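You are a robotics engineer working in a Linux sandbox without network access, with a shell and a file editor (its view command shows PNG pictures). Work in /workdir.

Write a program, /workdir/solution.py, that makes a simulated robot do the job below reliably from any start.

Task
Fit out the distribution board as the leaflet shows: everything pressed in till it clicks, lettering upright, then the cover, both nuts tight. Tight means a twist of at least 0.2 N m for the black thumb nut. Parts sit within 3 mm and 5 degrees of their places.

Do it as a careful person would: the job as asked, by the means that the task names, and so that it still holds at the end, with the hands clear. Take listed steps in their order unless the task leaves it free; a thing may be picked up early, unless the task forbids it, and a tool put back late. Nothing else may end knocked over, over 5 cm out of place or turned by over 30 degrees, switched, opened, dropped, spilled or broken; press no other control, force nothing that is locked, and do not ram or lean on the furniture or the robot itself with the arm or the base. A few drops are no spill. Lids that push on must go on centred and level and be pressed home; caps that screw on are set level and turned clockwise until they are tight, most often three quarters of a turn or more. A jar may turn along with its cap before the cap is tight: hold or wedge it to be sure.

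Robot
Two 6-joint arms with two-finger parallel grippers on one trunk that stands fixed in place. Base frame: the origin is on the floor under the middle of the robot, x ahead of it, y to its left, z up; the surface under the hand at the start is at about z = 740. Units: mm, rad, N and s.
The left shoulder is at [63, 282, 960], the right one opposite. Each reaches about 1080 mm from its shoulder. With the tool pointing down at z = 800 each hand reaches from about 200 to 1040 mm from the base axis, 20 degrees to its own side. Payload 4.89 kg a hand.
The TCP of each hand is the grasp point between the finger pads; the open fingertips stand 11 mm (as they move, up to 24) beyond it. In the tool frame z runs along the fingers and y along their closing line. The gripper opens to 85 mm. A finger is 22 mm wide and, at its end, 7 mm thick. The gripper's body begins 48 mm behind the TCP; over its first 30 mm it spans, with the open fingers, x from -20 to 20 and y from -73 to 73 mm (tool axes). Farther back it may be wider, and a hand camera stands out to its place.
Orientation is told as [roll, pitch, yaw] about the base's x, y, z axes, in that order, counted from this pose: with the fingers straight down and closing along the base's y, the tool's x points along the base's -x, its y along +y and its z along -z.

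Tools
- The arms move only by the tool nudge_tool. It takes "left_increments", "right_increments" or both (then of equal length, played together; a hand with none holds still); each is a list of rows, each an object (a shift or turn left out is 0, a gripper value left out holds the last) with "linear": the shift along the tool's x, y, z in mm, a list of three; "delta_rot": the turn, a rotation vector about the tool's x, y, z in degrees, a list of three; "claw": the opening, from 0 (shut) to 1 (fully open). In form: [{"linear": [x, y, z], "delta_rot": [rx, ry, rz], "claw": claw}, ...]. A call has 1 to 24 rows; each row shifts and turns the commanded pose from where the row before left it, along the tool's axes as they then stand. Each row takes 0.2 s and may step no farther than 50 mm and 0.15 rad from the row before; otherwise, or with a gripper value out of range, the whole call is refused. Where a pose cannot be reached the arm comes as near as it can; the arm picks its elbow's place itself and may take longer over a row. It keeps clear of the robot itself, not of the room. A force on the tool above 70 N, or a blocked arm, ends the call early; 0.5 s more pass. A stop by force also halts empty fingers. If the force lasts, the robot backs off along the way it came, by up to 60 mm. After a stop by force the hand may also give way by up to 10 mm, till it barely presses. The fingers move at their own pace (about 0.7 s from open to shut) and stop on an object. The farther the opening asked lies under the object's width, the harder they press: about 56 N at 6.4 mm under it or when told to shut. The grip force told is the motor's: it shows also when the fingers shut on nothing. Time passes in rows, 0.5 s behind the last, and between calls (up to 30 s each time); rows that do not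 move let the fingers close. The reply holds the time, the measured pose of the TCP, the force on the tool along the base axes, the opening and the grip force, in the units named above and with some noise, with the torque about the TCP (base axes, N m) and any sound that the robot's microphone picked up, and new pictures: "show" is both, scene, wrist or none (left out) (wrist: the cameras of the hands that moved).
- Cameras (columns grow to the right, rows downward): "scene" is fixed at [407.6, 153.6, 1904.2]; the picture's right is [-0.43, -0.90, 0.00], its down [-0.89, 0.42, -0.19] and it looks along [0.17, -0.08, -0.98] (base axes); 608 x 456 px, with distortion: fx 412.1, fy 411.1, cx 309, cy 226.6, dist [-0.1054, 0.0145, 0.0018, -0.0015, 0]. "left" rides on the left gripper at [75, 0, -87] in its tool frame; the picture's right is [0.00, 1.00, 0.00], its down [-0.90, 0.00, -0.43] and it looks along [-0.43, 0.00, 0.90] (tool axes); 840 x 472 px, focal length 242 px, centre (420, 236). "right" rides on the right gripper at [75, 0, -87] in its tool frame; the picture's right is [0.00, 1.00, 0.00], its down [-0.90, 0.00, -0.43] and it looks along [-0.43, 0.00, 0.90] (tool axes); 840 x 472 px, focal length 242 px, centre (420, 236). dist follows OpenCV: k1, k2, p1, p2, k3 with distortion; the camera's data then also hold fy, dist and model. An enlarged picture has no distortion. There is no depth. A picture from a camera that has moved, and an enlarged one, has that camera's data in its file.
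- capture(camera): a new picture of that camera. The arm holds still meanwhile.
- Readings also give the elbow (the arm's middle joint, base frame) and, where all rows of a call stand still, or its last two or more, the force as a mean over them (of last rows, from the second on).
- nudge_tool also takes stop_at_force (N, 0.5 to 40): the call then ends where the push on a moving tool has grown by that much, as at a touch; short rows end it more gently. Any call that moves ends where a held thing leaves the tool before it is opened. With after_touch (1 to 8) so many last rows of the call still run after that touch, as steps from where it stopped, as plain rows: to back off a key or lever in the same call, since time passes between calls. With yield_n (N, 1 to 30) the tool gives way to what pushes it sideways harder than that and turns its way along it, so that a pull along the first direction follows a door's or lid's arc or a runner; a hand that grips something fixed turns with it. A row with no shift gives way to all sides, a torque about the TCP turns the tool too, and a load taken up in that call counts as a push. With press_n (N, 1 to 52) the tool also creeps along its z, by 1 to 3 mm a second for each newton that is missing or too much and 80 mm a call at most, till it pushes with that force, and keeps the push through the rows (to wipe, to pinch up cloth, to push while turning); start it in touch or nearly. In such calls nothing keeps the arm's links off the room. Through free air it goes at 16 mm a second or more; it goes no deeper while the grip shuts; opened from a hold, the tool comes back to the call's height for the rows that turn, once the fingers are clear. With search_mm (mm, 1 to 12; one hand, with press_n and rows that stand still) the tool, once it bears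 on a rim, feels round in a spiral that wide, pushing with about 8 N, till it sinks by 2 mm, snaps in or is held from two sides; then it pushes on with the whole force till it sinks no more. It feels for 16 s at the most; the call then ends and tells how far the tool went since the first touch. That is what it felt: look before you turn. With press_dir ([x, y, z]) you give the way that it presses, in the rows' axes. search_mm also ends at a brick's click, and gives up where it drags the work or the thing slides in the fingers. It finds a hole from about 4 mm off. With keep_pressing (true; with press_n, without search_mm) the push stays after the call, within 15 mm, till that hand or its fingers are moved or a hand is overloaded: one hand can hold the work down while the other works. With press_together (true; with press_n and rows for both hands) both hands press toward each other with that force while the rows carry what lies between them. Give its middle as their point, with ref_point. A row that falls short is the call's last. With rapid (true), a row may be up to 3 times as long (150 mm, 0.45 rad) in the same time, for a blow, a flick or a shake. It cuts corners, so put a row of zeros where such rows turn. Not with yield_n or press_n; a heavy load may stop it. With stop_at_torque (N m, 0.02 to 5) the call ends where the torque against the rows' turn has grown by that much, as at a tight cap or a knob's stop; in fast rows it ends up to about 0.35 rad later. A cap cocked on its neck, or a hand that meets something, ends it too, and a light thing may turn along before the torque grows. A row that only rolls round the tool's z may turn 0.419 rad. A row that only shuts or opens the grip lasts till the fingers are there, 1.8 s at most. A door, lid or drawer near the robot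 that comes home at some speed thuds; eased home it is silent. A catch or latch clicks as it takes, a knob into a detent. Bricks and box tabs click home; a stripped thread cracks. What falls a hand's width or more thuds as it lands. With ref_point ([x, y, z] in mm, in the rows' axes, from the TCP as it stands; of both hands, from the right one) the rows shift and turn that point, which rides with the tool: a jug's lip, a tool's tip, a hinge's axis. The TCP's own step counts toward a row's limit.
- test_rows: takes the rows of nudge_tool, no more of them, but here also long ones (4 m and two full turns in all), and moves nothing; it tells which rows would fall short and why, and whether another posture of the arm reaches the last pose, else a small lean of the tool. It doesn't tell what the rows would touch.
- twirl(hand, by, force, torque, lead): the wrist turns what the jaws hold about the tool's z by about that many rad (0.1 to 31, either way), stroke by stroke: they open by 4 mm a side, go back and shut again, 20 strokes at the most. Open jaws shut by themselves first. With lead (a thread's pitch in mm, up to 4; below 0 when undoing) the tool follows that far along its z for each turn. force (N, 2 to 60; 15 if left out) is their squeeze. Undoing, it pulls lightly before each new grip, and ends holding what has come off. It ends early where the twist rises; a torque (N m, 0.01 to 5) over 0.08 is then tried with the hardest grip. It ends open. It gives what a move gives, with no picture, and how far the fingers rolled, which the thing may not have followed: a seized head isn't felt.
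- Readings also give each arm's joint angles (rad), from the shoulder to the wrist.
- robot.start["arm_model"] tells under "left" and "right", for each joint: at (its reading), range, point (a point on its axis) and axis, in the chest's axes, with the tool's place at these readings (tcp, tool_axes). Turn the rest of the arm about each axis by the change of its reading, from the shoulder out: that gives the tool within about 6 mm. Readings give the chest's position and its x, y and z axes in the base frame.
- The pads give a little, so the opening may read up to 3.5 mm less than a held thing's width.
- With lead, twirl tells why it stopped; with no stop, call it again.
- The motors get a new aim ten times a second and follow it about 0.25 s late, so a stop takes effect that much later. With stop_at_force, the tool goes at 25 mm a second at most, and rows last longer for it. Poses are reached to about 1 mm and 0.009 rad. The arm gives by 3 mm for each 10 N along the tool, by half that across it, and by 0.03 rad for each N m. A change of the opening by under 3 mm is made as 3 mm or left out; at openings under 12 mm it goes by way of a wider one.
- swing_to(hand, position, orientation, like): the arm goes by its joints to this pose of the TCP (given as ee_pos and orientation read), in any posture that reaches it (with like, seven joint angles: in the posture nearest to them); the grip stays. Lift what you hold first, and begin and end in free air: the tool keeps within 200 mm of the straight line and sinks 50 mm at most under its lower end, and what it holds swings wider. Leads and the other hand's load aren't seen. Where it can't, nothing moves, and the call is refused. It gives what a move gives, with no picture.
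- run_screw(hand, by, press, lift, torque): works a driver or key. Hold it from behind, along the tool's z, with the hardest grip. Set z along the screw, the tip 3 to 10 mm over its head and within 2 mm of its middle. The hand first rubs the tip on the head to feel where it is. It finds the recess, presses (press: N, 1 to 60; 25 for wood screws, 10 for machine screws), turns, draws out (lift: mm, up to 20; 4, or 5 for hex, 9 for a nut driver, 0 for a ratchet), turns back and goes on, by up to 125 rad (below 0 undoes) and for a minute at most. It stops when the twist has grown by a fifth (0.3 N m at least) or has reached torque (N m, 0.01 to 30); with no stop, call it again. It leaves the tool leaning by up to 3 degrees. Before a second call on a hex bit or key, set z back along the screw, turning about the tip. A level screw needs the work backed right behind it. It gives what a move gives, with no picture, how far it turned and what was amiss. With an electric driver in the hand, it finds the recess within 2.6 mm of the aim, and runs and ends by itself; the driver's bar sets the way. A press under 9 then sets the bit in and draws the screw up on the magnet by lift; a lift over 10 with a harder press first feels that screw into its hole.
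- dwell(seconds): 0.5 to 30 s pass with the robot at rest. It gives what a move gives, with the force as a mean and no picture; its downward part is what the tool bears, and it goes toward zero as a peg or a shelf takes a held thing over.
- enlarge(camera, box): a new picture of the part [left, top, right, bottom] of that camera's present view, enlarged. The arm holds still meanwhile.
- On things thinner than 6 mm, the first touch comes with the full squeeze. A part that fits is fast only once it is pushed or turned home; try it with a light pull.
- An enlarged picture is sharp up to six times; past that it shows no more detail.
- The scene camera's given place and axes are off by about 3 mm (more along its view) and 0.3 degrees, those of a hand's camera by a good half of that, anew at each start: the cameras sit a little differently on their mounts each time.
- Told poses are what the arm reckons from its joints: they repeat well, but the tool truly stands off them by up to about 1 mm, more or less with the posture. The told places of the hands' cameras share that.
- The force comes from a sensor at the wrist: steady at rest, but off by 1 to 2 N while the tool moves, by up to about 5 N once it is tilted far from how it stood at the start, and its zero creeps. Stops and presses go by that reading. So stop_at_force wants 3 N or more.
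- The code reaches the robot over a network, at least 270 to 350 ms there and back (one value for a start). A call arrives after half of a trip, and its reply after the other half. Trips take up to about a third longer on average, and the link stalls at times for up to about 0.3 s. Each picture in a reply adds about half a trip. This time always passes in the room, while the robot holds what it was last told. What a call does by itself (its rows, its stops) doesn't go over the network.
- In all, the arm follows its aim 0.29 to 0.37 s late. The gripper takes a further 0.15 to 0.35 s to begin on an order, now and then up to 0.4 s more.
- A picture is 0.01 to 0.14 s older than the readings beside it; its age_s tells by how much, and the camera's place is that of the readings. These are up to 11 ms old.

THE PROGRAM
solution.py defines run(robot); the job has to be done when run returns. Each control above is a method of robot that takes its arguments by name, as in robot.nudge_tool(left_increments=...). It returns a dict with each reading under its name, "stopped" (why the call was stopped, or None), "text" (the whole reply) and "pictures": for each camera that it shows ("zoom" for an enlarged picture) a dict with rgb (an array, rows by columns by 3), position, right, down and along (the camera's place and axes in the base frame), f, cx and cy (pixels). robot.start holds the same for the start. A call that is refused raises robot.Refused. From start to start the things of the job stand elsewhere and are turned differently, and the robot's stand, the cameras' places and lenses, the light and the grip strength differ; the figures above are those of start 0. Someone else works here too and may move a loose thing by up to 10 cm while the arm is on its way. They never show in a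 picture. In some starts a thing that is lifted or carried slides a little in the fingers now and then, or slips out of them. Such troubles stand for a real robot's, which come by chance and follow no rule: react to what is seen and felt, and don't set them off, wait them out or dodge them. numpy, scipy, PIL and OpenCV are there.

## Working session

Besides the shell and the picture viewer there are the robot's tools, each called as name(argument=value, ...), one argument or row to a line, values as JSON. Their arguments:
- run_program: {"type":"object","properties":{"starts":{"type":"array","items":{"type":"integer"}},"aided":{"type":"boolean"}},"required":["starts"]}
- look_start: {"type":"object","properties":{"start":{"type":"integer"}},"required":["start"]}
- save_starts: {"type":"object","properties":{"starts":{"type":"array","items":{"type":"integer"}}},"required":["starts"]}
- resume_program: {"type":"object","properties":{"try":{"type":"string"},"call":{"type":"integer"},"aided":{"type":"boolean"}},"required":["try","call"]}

Start 0 reads:
time: 0.0
left_ee_pos: [575.9, 296.9, 1043.5]
left_orientation: [0.0, 0.0, 0.0]
left_contact_force: [0.0, 0.0, 0.0]
left_ft_torque: [0.0, 0.0, 0.0]
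left_opening: 85.2
left_grasp_force: 0.1
left_joint angles: [-0.021, 0.079, 0.0, 1.745, 1.824, 1.571, -0.021]
left_elbow: [94.0, 414.0, 1384.2]
right_ee_pos: [631.4, -180.9, 1055.7]
right_orientation: [0.0, 0.0, 0.0]
right_contact_force: [0.0, 0.0, 0.0]
right_ft_torque: [0.0, 0.0, 0.0]
right_opening: 85.2
right_grasp_force: 0.1
right_joint angles: [0.178, 0.284, 0.0, 1.468, 1.752, 1.571, 0.178]
right_elbow: [176.2, -392.1, 1367.9]
chest position: [-0.0, 0.2, 959.9]
chest axes: [[1.0, 0.0, 0.0], [0.0, 1.0, 0.0], [0.0, 0.0, 1.0]]
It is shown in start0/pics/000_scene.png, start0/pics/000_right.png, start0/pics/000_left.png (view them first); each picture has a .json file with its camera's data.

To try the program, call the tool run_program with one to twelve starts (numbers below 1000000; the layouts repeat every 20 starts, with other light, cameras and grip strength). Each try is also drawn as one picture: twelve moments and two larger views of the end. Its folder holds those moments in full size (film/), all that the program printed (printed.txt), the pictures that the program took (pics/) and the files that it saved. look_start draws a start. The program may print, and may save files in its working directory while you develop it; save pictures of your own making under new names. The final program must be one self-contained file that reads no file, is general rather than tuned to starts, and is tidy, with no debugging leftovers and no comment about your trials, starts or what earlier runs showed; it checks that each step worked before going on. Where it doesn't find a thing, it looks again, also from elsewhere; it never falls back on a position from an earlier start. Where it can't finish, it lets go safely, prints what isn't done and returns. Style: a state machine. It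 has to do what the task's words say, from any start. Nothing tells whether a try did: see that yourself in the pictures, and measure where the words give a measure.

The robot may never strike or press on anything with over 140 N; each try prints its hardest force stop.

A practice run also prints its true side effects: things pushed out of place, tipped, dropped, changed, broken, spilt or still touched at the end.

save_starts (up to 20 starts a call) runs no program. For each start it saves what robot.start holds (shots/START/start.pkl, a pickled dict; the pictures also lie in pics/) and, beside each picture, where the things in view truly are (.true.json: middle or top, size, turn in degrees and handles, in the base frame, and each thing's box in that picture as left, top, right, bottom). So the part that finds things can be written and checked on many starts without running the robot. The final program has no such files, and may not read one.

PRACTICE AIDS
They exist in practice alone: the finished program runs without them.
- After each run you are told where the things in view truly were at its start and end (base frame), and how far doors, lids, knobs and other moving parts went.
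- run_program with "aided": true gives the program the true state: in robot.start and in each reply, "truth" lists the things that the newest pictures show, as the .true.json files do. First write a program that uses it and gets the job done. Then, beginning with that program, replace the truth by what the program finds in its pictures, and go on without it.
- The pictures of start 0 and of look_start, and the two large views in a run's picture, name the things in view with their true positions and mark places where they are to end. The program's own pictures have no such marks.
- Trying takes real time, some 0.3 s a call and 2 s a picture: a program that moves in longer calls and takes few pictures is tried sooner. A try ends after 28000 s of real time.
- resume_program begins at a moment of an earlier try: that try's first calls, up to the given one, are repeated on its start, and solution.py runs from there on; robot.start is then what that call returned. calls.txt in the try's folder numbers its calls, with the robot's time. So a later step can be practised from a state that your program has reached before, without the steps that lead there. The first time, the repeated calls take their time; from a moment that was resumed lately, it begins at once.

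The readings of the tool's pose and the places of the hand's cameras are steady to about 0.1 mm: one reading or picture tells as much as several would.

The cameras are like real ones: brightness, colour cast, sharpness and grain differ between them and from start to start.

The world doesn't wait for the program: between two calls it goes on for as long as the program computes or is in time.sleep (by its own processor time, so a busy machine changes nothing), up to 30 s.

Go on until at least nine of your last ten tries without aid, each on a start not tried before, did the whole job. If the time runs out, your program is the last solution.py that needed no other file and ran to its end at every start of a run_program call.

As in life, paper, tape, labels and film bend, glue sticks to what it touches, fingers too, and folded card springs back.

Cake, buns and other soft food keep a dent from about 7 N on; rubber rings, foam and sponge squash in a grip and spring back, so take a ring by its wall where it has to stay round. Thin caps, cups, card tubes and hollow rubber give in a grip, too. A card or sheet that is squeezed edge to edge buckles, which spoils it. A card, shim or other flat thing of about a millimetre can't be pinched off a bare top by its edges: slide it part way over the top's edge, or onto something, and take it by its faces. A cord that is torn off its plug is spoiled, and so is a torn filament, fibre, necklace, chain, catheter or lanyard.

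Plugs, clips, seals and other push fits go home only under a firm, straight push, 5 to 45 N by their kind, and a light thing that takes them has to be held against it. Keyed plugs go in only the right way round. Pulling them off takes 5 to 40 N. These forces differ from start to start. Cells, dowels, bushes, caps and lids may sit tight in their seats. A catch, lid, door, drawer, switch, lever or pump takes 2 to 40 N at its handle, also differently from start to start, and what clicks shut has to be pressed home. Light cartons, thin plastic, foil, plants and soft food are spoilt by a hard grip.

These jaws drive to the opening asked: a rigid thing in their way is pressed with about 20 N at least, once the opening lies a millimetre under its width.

```bash
cd /workdir; ls -laR . | head -50; cat start0/pics/*.json; nproc; python3 -c "import cv2, scipy, numpy; print(cv2.__version__, scipy.__version__, numpy.__version__)"
```

```text
.:
total 16
drwxr-xr-x  4 agent agent 4096 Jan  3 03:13 .
drwxr-xr-x 22 root  root  4096 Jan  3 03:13 ..
drwxr-xr-x  2 agent agent 4096 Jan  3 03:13 pics
drwxr-xr-x  3 agent agent 4096 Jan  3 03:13 start0

./pics:
total 8
drwxr-xr-x 2 agent agent 4096 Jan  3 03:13 .
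drwxr-xr-x 4 agent agent 4096 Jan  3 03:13 ..

./start0:
total 12
drwxr-xr-x 3 agent agent 4096 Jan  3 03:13 .
drwxr-xr-x 4 agent agent 4096 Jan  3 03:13 ..
drwxr-xr-x 2 agent agent 4096 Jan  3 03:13 pics

./start0/pics:
total 1628
drwxr-xr-x 2 agent agent   4096 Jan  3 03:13 .
drwxr-xr-x 3 agent agent   4096 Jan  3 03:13 ..
-rw-r--r-- 1 agent agent    190 Jan  1  1970 000_left.json
-rw-r--r-- 1 agent agent 530394 Jan  1  1970 000_left.png
-rw-r--r-- 1 agent agent    191 Jan  1  1970 000_right.json
-rw-r--r-- 1 agent agent 628222 Jan  1  1970 000_right.png
-rw-r--r-- 1 agent agent    275 Jan  1  1970 000_scene.json
-rw-r--r-- 1 agent agent 482371 Jan  1  1970 000_scene.png
{"position": [501.3, 297.1, 1130.8], "right": [-0.0006, 1.0, 0.0008], "down": [0.9019, 0.0001, 0.432], "along": [0.432, 0.001, -0.9019], "f": 241.6, "cx": 420.0, "cy": 236.0, "age_s": 0.034}{"position": [556.4, -180.9, 1143.2], "right": [-0.0004, 1.0, 0.0008], "down": [0.9017, 0.0, 0.4324], "along": [0.4324, 0.0009, -0.9017], "f": 241.6, "cx": 420.0, "cy": 236.0, "age_s": 0.035}{"position": [407.6, 153.6, 1904.2], "right": [-0.4327, -0.9016, 0.0], "down": [-0.8856, 0.425, -0.1871], "along": [0.1687, -0.0809, -0.9823], "f": 412.1, "cx": 309.0, "cy": 226.6, "fy": 411.1, "dist": [-0.1054, 0.0145, 0.0018, -0.0015, 0], "model": "radial", "age_s": 0.062}2
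4.12.0 1.16.1 2.3.5
```

View /workdir/start0/pics/000_scene.png

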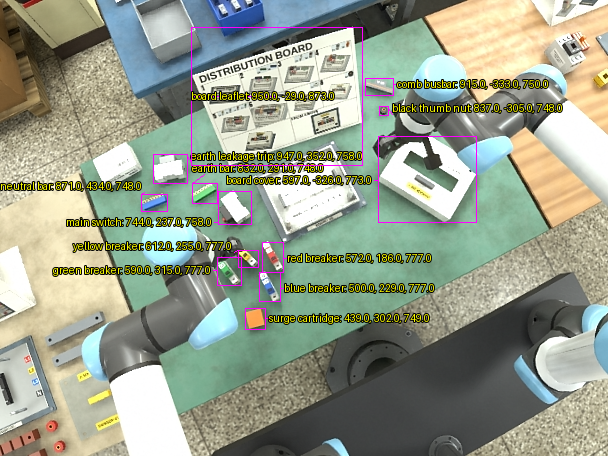

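View /workdir/start0/pics/000_right.png

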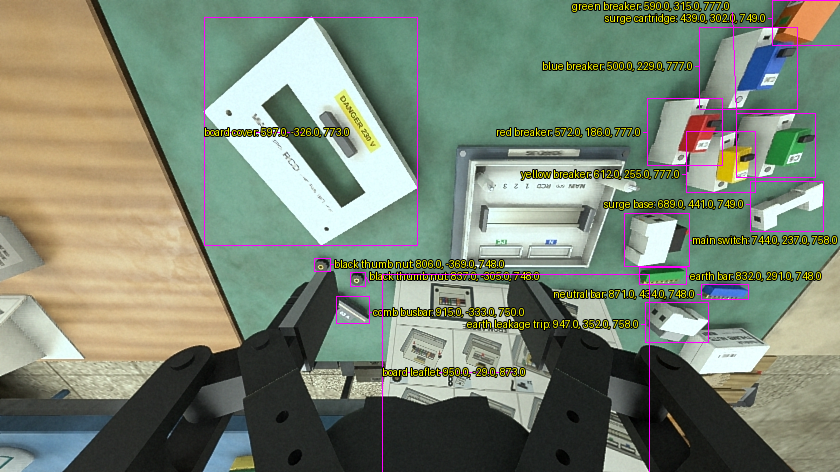

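View /workdir/start0/pics/000_left.png

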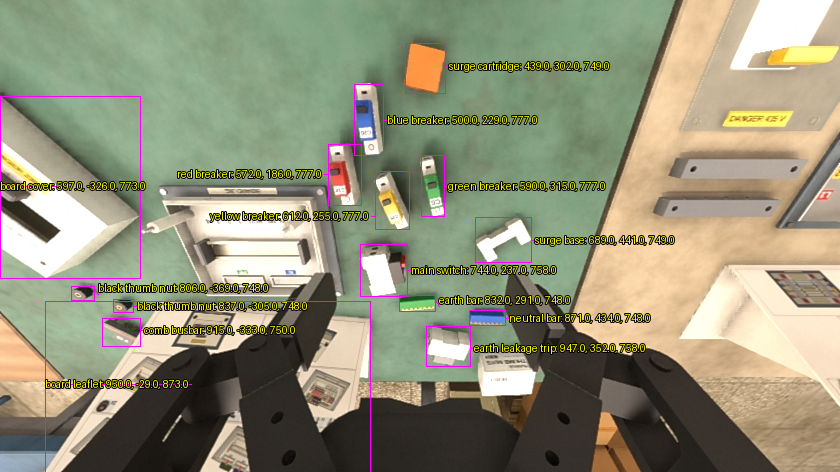

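save_starts(
  starts=[0,1,2,3,4,5,6,7,8,9,10,11,12,13,14,15,16,17,18,19],
)

```text
shots/0: start.pkl, pics/000_scene.true.json, pics/000_right.true.json, pics/000_left.true.json
shots/1: start.pkl, pics/000_scene.true.json, pics/000_right.true.json, pics/000_left.true.json
shots/2: start.pkl, pics/000_scene.true.json, pics/000_right.true.json, pics/000_left.true.json
shots/3: start.pkl, pics/000_scene.true.json, pics/000_right.true.json, pics/000_left.true.json
shots/4: start.pkl, pics/000_scene.true.json, pics/000_right.true.json, pics/000_left.true.json
shots/5: start.pkl, pics/000_scene.true.json, pics/000_right.true.json, pics/000_left.true.json
shots/6: start.pkl, pics/000_scene.true.json, pics/000_right.true.json, pics/000_left.true.json
shots/7: start.pkl, pics/000_scene.true.json, pics/000_right.true.json, pics/000_left.true.json
shots/8: start.pkl, pics/000_scene.true.json, pics/000_right.true.json, pics/000_left.true.json
shots/9: start.pkl, pics/000_scene.true.json, pics/000_right.true.json, pics/000_left.true.json
shots/10: start.pkl, pics/000_scene.true.json, pics/000_right.true.json, pics/000_left.true.json
shots/11: start.pkl, pics/000_scene.true.json, pics/000_right.true.json, pics/000_left.true.json
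shots/12: start.pkl, pics/000_scene.true.json, pics/000_right.true.json, pics/000_left.true.json
shots/13: start.pkl, pics/000_scene.true.json, pics/000_right.true.json, pics/000_left.true.json
shots/14: start.pkl, pics/000_scene.true.json, pics/000_right.true.json, pics/000_left.true.json
shots/15: start.pkl, pics/000_scene.true.json, pics/000_right.true.json, pics/000_left.true.json
shots/16: start.pkl, pics/000_scene.true.json, pics/000_right.true.json, pics/000_left.true.json
shots/17: start.pkl, pics/000_scene.true.json, pics/000_right.true.json, pics/000_left.true.json
shots/18: start.pkl, pics/000_scene.true.json, pics/000_right.true.json, pics/000_left.true.json
shots/19: start.pkl, pics/000_scene.true.json, pics/000_right.true.json, pics/000_left.true.json
```

```bash
cd /workdir; ls shots/0 shots/0/pics; cat shots/0/pics/000_scene.true.json; echo; cat shots/0/pics/000_left.true.json; python3 -c "
import pickle
s=pickle.load(open('shots/0/start.pkl','rb'))
for k,v in s.items():
    if k=='pictures':
        for c,p in v.items(): print(c,{a:(b if a!='rgb' else b.shape) for a,b in p.items()})
    else: print(k,v)
"
```

```text
shots/0:
pics
start.pkl

shots/0/pics:
000_left.json
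000_left.png
000_left.true.json
000_right.json
000_right.png
000_right.true.json
000_scene.json
000_scene.png
000_scene.true.json
{"time_s": 0.0, "things": [{"name": "board cover", "centre": [597.0, -326.0, 773.0], "size": [230.0, 186.0, 65.0], "yaw": 31.0, "tilt": 0, "foot_top_z": [740.0, 805.0], "box": [378, 136, 476, 222]}, {"name": "neutral bar", "centre": [871.0, 434.0, 748.0], "size": [70.0, 16.0, 26.0], "yaw": 87.0, "tilt": 90, "foot_top_z": [740.0, 756.0], "box": [141, 194, 167, 211]}, {"name": "earth bar", "centre": [832.0, 291.0, 748.0], "size": [70.0, 16.0, 26.0], "yaw": 97.0, "tilt": 90, "foot_top_z": [740.0, 756.0], "box": [192, 183, 217, 203]}, {"name": "main switch", "centre": [744.0, 237.0, 758.0], "size": [36.0, 82.0, 73.0], "yaw": 101.0, "tilt": 90, "foot_top_z": [740.0, 776.0], "box": [218, 191, 251, 224]}, {"name": "surge base", "centre": [689.0, 441.0, 749.0], "size": [18.0, 82.0, 44.0], "yaw": -146.0, "tilt": 90, "foot_top_z": [740.0, 758.0]}, {"name": "surge cartridge", "centre": [439.0, 302.0, 749.0], "size": [17.0, 45.0, 44.0], "yaw": 78.0, "tilt": 90, "foot_top_z": [740.0, 757.0], "box": [245, 308, 265, 329]}, {"name": "earth leakage trip", "centre": [947.0, 352.0, 758.0], "size": [36.0, 82.0, 73.0], "yaw": -63.0, "tilt": 90, "foot_top_z": [740.0, 776.0], "box": [153, 154, 187, 183]}, {"name": "green breaker", "centre": [590.0, 315.0, 777.0], "size": [18.0, 82.0, 73.0], "yaw": -77.0, "tilt": 0, "foot_top_z": [740.0, 813.0], "box": [217, 257, 241, 285]}, {"name": "red breaker", "centre": [572.0, 186.0, 777.0], "size": [18.0, 82.0, 73.0], "yaw": -85.0, "tilt": 0, "foot_top_z": [740.0, 813.0], "box": [262, 242, 283, 272]}, {"name": "blue breaker", "centre": [500.0, 229.0, 777.0], "size": [18.0, 82.0, 73.0], "yaw": -87.0, "tilt": 0, "foot_top_z": [740.0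, 813.0], "box": [259, 272, 280, 301]}, {"name": "yellow breaker", "centre": [612.0, 255.0, 777.0], "size": [18.0, 82.0, 73.0], "yaw": -69.0, "tilt": 0, "foot_top_z": [740.0, 813.0], "box": [238, 250, 258, 267]}, {"name": "comb busbar", "centre": [915.0, -333.0, 750.0], "size": [86.0, 34.0, 20.0], "yaw": 46.0, "tilt": 0, "foot_top_z": [740.0, 760.0], "box": [365, 78, 393, 95]}, {"name": "black thumb nut", "centre": [806.0, -369.0, 748.0], "size": [26.0, 26.0, 16.0], "yaw": -50.0, "tilt": 0, "foot_top_z": [740.0, 756.0]}, {"name": "black thumb nut", "centre": [837.0, -305.0, 748.0], "size": [26.0, 26.0, 16.0], "yaw": -104.0, "tilt": 0, "foot_top_z": [740.0, 756.0], "box": [379, 106, 388, 115]}, {"name": "board leaflet", "centre": [950.0, -29.0, 873.0], "size": [420.0, 193.0, 265.0], "yaw": -96.0, "tilt": 0, "foot_top_z": [740.0, 1005.0], "box": [191, 27, 362, 165]}]}
{"time_s": 0.0, "things": [{"name": "board cover", "centre": [597.0, -326.0, 773.0], "size": [230.0, 186.0, 65.0], "yaw": 31.0, "tilt": 0, "foot_top_z": [740.0, 805.0], "box": [0, 96, 140, 278]}, {"name": "neutral bar", "centre": [871.0, 434.0, 748.0], "size": [70.0, 16.0, 26.0], "yaw": 87.0, "tilt": 90, "foot_top_z": [740.0, 756.0], "box": [469, 310, 505, 325]}, {"name": "earth bar", "centre": [832.0, 291.0, 748.0], "size": [70.0, 16.0, 26.0], "yaw": 97.0, "tilt": 90, "foot_top_z": [740.0, 756.0], "box": [399, 295, 435, 311]}, {"name": "main switch", "centre": [744.0, 237.0, 758.0], "size": [36.0, 82.0, 73.0], "yaw": 101.0, "tilt": 90, "foot_top_z": [740.0, 776.0], "box": [360, 244, 407, 296]}, {"name": "surge base", "centre": [689.0, 441.0, 749.0], "size": [18.0, 82.0, 44.0], "yaw": -146.0, "tilt": 90, "foot_top_z": [740.0, 758.0], "box": [475, 217, 531, 262]}, {"name": "surge cartridge", "centre": [439.0,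 302.0, 749.0], "size": [17.0, 45.0, 44.0], "yaw": 78.0, "tilt": 90, "foot_top_z": [740.0, 757.0], "box": [405, 43, 445, 93]}, {"name": "earth leakage trip", "centre": [947.0, 352.0, 758.0], "size": [36.0, 82.0, 73.0], "yaw": -63.0, "tilt": 90, "foot_top_z": [740.0, 776.0], "box": [426, 326, 470, 366]}, {"name": "green breaker", "centre": [590.0, 315.0, 777.0], "size": [18.0, 82.0, 73.0], "yaw": -77.0, "tilt": 0, "foot_top_z": [740.0, 813.0], "box": [421, 155, 444, 216]}, {"name": "red breaker", "centre": [572.0, 186.0, 777.0], "size": [18.0, 82.0, 73.0], "yaw": -85.0, "tilt": 0, "foot_top_z": [740.0, 813.0], "box": [328, 144, 361, 205]}, {"name": "blue breaker", "centre": [500.0, 229.0, 777.0], "size": [18.0, 82.0, 73.0], "yaw": -87.0, "tilt": 0, "foot_top_z": [740.0, 813.0], "box": [354, 84, 383, 155]}, {"name": "yellow breaker", "centre": [612.0, 255.0, 777.0], "size": [18.0, 82.0, 73.0], "yaw": -69.0, "tilt": 0, "foot_top_z": [740.0, 813.0], "box": [375, 171, 409, 229]}, {"name": "comb busbar", "centre": [915.0, -333.0, 750.0], "size": [86.0, 34.0, 20.0], "yaw": 46.0, "tilt": 0, "foot_top_z": [740.0, 760.0], "box": [102, 318, 140, 346]}, {"name": "black thumb nut", "centre": [806.0, -369.0, 748.0], "size": [26.0, 26.0, 16.0], "yaw": -50.0, "tilt": 0, "foot_top_z": [740.0, 756.0], "box": [71, 286, 94, 300]}, {"name": "black thumb nut", "centre": [837.0, -305.0, 748.0], "size": [26.0, 26.0, 16.0], "yaw": -104.0, "tilt": 0, "foot_top_z": [740.0, 756.0], "box": [113, 299, 133, 312]}, {"name": "board leaflet", "centre": [950.0, -29.0, 873.0], "size": [420.0, 193.0, 265.0], "yaw": -96.0, "tilt": 0, "foot_top_z": [740.0, 1005.0], "box": [45, 301, 370, 472]}]}stopped None
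text time: 0.0
left_ee_pos: [575.9, 296.9, 1043.5]
left_orientation: [0.0, 0.0, 0.0]
left_contact_force: [0.0, 0.0, 0.0]
left_ft_torque: [0.0, 0.0, 0.0]
left_opening: 85.2
left_grasp_force: 0.1
left_joint angles: [-0.021, 0.079, 0.0, 1.745, 1.824, 1.571, -0.021]
left_elbow: [94.0, 414.0, 1384.2]
right_ee_pos: [631.4, -180.9, 1055.7]
right_orientation: [0.0, 0.0, 0.0]
right_contact_force: [0.0, 0.0, 0.0]
right_ft_torque: [0.0, 0.0, 0.0]
right_opening: 85.2
right_grasp_force: 0.1
right_joint angles: [0.178, 0.284, 0.0, 1.468, 1.752, 1.571, 0.178]
right_elbow: [176.2, -392.1, 1367.9]
chest position: [-0.0, 0.2, 959.9]
chest axes: [[1.0, 0.0, 0.0], [0.0, 1.0, 0.0], [0.0, 0.0, 1.0]]
time 0.0
left_ee_pos [575.9, 296.9, 1043.5]
left_orientation [0.0, 0.0, 0.0]
left_contact_force [0.0, 0.0, 0.0]
left_ft_torque [0.0, 0.0, 0.0]
left_opening 85.2
left_grasp_force 0.1
left_joint angles [-0.021, 0.079, 0.0, 1.745, 1.824, 1.571, -0.021]
left_elbow [94.0, 414.0, 1384.2]
right_ee_pos [631.4, -180.9, 1055.7]
right_orientation [0.0, 0.0, 0.0]
right_contact_force [0.0, 0.0, 0.0]
right_ft_torque [0.0, 0.0, 0.0]
right_opening 85.2
right_grasp_force 0.1
right_joint angles [0.178, 0.284, 0.0, 1.468, 1.752, 1.571, 0.178]
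right_elbow [176.2, -392.1, 1367.9]
chest position [-0.0, 0.2, 959.9]
chest axes [[1.0, 0.0, 0.0], [0.0, 1.0, 0.0], [0.0, 0.0, 1.0]]
scene {'position': array([ 407.6,  153.6, 1904.2]), 'right': array([-0.4327, -0.9016,  0.    ]), 'down': array([-0.8856,  0.425 , -0.1871]), 'along': array([ 0.1687, -0.0809, -0.9823]), 'f': 412.1, 'cx': 309.0, 'cy': 226.6, 'fy': 411.1, 'dist': array([-0.1054,  0.0145,  0.0018, -0.0015,  0.    ]), 'model': 'radial', 'age_s': 0.062, 'rgb': (456, 608, 3)}
right {'position': array([ 556.4, -180.9, 1143.2]), 'right': array([-4.e-04,  1.e+00,  8.e-04]), 'down': array([0.9017, 0.    , 0.4324]), 'along': array([ 4.324e-01,  9.000e-04, -9.017e-01]), 'f': 241.6, 'cx': 420.0, 'cy': 236.0, 'age_s': 0.035, 'rgb': (472, 840, 3)}
left {'position': array([ 501.3,  297.1, 1130.8]), 'right': array([-6.e-04,  1.e+00,  8.e-04]), 'down': array([9.019e-01, 1.000e-04, 4.320e-01]), 'along': array([ 0.432 ,  0.001 , -0.9019]), 'f': 241.6, 'cx': 420.0, 'cy': 236.0, 'age_s': 0.034, 'rgb': (472, 840, 3)}
arm_model {'left': {'at': [-0.02147, 0.07889, 0.0, 1.74515, 1.82422, 1.5708, -0.02077], 'range': [[-2.96706, 2.96706], [-1.65806, 1.95477], [0.0, 0.0], [0.03491, 2.86234], [-1.15192, 4.76475], [-2.96706, 2.96706], [-3.05433, 3.05433]], 'point': [[60.0, 420.0, 0.0], [63.0, 282.0, 0.0], [63.0, 282.0, 0.0], [93.6, 413.7, 423.7], [473.1, 421.9, 325.5], [475.8, 294.9, 325.5], [575.8, 297.1, 225.5]], 'axis': [[0.0, 0.0, -1.0], [-0.0215, 0.9998, 0.0], [0.0, 0.0, 0.0], [-0.0215, 0.9998, 0.0], [0.0215, -0.9998, 0.0], [0.9998, 0.0215, 0.0002], [-0.0002, 0.0001, 1.0]], 'slides': [False, False, False, False, False, False, False], 'tcp': [575.8, 297.1, 83.5], 'tool_axes': [[-1.0, -0.0007, -0.0002], [-0.0007, 1.0, -0.0001], [0.0002, -0.0001, -1.0]]}, 'right': {'at': [0.17837, 0.28414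, 0.0, 1.4673, 1.75161, 1.5708, 0.1782], 'range': [[-2.96706, 2.96706], [-1.65806, 1.95477], [0.0, 0.0], [0.03491, 2.86234], [-1.15192, 4.76475], [-2.96706, 2.96706], [-3.05433, 3.05433]], 'point': [[60.0, -420.0, 0.0], [35.5, -284.2, 0.0], [35.5, -284.2, 0.0], [176.0, -392.0, 408.0], [555.5, -323.5, 337.6], [533.0, -198.5, 337.6], [631.4, -180.8, 237.6]], 'axis': [[0.0, 0.0, 1.0], [-0.1775, 0.9841, 0.0], [0.0, 0.0, 0.0], [-0.1775, 0.9841, 0.0], [0.1775, -0.9841, 0.0], [-0.9841, -0.1775, -0.0003], [0.0003, 0.0, -1.0]], 'slides': [False, False, False, False, False, False, False], 'tcp': [631.4, -180.8, 95.6], 'tool_axes': [[-1.0, -0.0003, -0.0003], [-0.0003, 1.0, 0.0], [0.0003, 0.0, -1.0]]}}
```

```bash
cd /workdir; python3 -c "
import cv2,numpy as np,pickle
ims=[pickle.load(open(f'shots/{i}/start.pkl','rb'))['scene']['rgb'][:,:,::-1] for i in range(20)]
for k in range(0,20,6):
    s=ims[k:k+6]
    while len(s)<6: s.append(np.zeros_like(ims[0]))
    cv2.imwrite(f'pics/scenes{k}.png',np.vstack([np.hstack(s[:3]),np.hstack(s[3:])]))
print([i.shape for i in ims])
"
cat > solution.py <<'E'
import numpy as np
def run(robot):
    r=robot.enlarge(camera='scene',box=[185,20,375,170])
    print(r['text']); print(r.keys())
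    r=robot.enlarge(camera='scene',box=[190,40,290,115])
    r=robot.enlarge(camera='scene',box=[270,25,370,100])
    r=robot.enlarge(camera='scene',box=[200,90,300,165])
    r=robot.enlarge(camera='scene',box=[275,75,375,150])
    r=robot.enlarge(camera='scene',box=[260,160,360,245])
    r=robot.enlarge(camera='right',box=[440,130,650,290])
    for k,v in r.items():
        if isinstance(v,dict): print(k,{a:(b if a!='rgb' else b.shape) for a,b in v.items()})
E
```

```text
Traceback (most recent call last):
  File "<string>", line 3, in <module>
    ims=[pickle.load(open(f'shots/{i}/start.pkl','rb'))['scene']['rgb'][:,:,::-1] for i in range(20)]
         ~~~~~~~~~~~~~~~~~~~~~~~~~~~~~~~~~~~~~~~~~~~~~~^^^^^^^^^
KeyError: 'scene'
```

run_program(
  starts=[0],
)

```text
start 0: the program ran to its end; ended at 3 s after 7 calls; force stops 0; side effects: none; picture: runs/002_start0/film.png
truly, at the start (base frame, mm): board cover middle [597.0, -326.0, 773.0], turned 31.0 degrees; neutral bar middle [871.0, 434.0, 748.0], turned 87.0 degrees; earth bar middle [832.0, 291.0, 748.0], turned 97.0 degrees; main switch middle [744.0, 237.0, 758.0], turned 101.0 degrees; surge base middle [689.0, 441.0, 749.0], turned -146.0 degrees; surge cartridge middle [439.0, 302.0, 749.0], turned 78.0 degrees; earth leakage trip middle [947.0, 352.0, 758.0], turned -63.0 degrees; green breaker middle [590.0, 315.0, 777.0], turned -77.0 degrees; red breaker middle [572.0, 186.0, 777.0], turned -85.0 degrees; blue breaker middle [500.0, 229.0, 777.0], turned -87.0 degrees; yellow breaker middle [612.0, 255.0, 777.0], turned -69.0 degrees; comb busbar middle [915.0, -333.0, 750.0], turned 46.0 degrees; black thumb nut middle [806.0, -369.0, 748.0], turned -50.0 degrees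; black thumb nut middle [837.0, -305.0, 748.0], turned -104.0 degrees; board leaflet middle [950.0, -29.0, 873.0], turned -96.0 degrees
truly, at the end (base frame, mm): board cover middle [597.0, -326.0, 773.0], turned 31.0 degrees; neutral bar middle [871.0, 434.0, 748.0], turned 87.0 degrees; earth bar middle [832.0, 291.0, 748.0], turned 97.0 degrees; main switch middle [744.0, 237.0, 758.0], turned 101.0 degrees; surge base middle [689.0, 441.0, 749.0], turned -146.0 degrees; surge cartridge middle [439.0, 302.0, 749.0], turned 78.0 degrees; earth leakage trip middle [947.0, 352.0, 758.0], turned -63.0 degrees; green breaker middle [590.0, 315.0, 777.0], turned -77.0 degrees; red breaker middle [572.0, 186.0, 777.0], turned -85.0 degrees; blue breaker middle [500.0, 229.0, 777.0], turned -87.0 degrees; yellow breaker middle [612.0, 255.0, 777.0], turned -69.0 degrees; comb busbar middle [915.0, -333.0, 750.0], turned 46.0 degrees; black thumb nut middle [806.0, -369.0, 748.0], turned -50.0 degrees; black thumb nut middle [837.0, -305.0, 748.0], turned -104.0 degrees; board leaflet middle [950.0, -29.0, 873.0], turned -96.0 degrees
2.86 times; it has an f, cx and cy of its own
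dict_keys(['stopped', 'text', '2.86 times; it has an f, cx and cy of its own', 'pictures'])
pictures {'zoom': {'position': array([ 556.4, -180.9, 1143.1]), 'right': array([-4.e-04,  1.e+00,  8.e-04]), 'down': array([0.9017, 0.    , 0.4323]), 'along': array([ 4.323e-01,  9.000e-04, -9.017e-01]), 'f': 712.6, 'cx': 51.3, 'cy': 312.7, 'age_s': 0.023, 'rgb': array([[[ 70,  95,  81],
        [ 70,  96,  79],
        [ 71,  98,  83],
        ...,
        [150,  37,  32],
        [151,  38,  31],
        [146,  33,  28]],

       [[ 71,  97,  82],
        [ 69,  96,  80],
        [ 70,  98,  83],
        ...,
        [148,  35,  28],
        [148,  34,  28],
        [148,  34,  26]],

       [[ 68,  95,  80],
        [ 69,  98,  83],
        [ 70,  98,  84],
        ...,
        [146,  34,  27],
        [147,  34,  27],
        [146,  34,  25]],

       ...,

       [[187, 199, 186],
        [185, 195, 183],
        [187, 196, 185],
        ...,
        [100, 142, 123],
        [ 99, 143, 122],
        [ 99, 144, 122]],

       [[184, 194, 183],
        [185, 194, 184],
        [187, 196, 185],
        ...,
        [101, 141, 123],
        [101, 142, 123],
        [103, 146, 124]],

       [[183, 195, 182],
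        [187, 197, 183],
        [190, 199, 184],
        ...,
        [ 98, 140, 120],
        [100, 140, 122],
        [104, 146, 126]]], shape=(472, 840, 3), dtype=uint8)}}
```

```bash
cd /workdir; python3 -c "
import cv2,numpy as np,pickle
ims=[pickle.load(open(f'shots/{i}/start.pkl','rb'))['pictures']['scene']['rgb'][:,:,::-1] for i in range(20)]
print([i.shape for i in ims])
for k in range(0,20,6):
    s=[cv2.resize(i,(608,456)) for i in ims[k:k+6]]
    while len(s)<6: s.append(np.zeros_like(s[0]))
    cv2.imwrite(f'pics/scenes{k}.png',np.vstack([np.hstack(s[:3]),np.hstack(s[3:])]))
"; ls -R runs/002_start0; cat runs/002_start0/printed.txt | head -20; cat runs/002_start0/calls.txt
```

```text
[(456, 608, 3), (456, 608, 3), (456, 608, 3), (456, 608, 3), (456, 608, 3), (456, 608, 3), (456, 608, 3), (456, 608, 3), (456, 608, 3), (456, 608, 3), (456, 608, 3), (456, 608, 3), (456, 608, 3), (456, 608, 3), (456, 608, 3), (456, 608, 3), (456, 608, 3), (456, 608, 3), (456, 608, 3), (456, 608, 3)]
runs/002_start0:
calls.txt
film
film.png
pics
printed.txt
solution.py

runs/002_start0/film:
00_0s.png
01_0s.png
02_0s.png
03_0s.png
04_0s.png
05_0s.png
06_3s.png
07_3s.png
08_3s.png
09_3s.png
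10_3s.png
11_3s.png

runs/002_start0/pics:
000_left.json
000_left.png
000_right.json
000_right.png
000_scene.json
000_scene.png
001_zoom.json
001_zoom.png
002_zoom.json
002_zoom.png
003_zoom.json
003_zoom.png
004_zoom.json
004_zoom.png
005_zoom.json
005_zoom.png
006_zoom.json
006_zoom.png
007_zoom.json
007_zoom.png
2.86 times; it has an f, cx and cy of its own
dict_keys(['stopped', 'text', '2.86 times; it has an f, cx and cy of its own', 'pictures'])
pictures {'zoom': {'position': array([ 556.4, -180.9, 1143.1]), 'right': array([-4.e-04,  1.e+00,  8.e-04]), 'down': array([0.9017, 0.    , 0.4323]), 'along': array([ 4.323e-01,  9.000e-04, -9.017e-01]), 'f': 712.6, 'cx': 51.3, 'cy': 312.7, 'age_s': 0.023, 'rgb': array([[[ 70,  95,  81],
        [ 70,  96,  79],
        [ 71,  98,  83],
        ...,
        [150,  37,  32],
        [151,  38,  31],
        [146,  33,  28]],

       [[ 71,  97,  82],
        [ 69,  96,  80],
        [ 70,  98,  83],
        ...,
        [148,  35,  28],
        [148,  34,  28],
        [148,  34,  26]],

       [[ 68,  95,  80],
        [ 69,  98,  83],
1 0.2 s enlarge
2 0.6 s enlarge
3 1.1 s enlarge
4 1.6 s enlarge
5 2.0 s enlarge
6 2.5 s enlarge
7 3.0 s enlarge
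```

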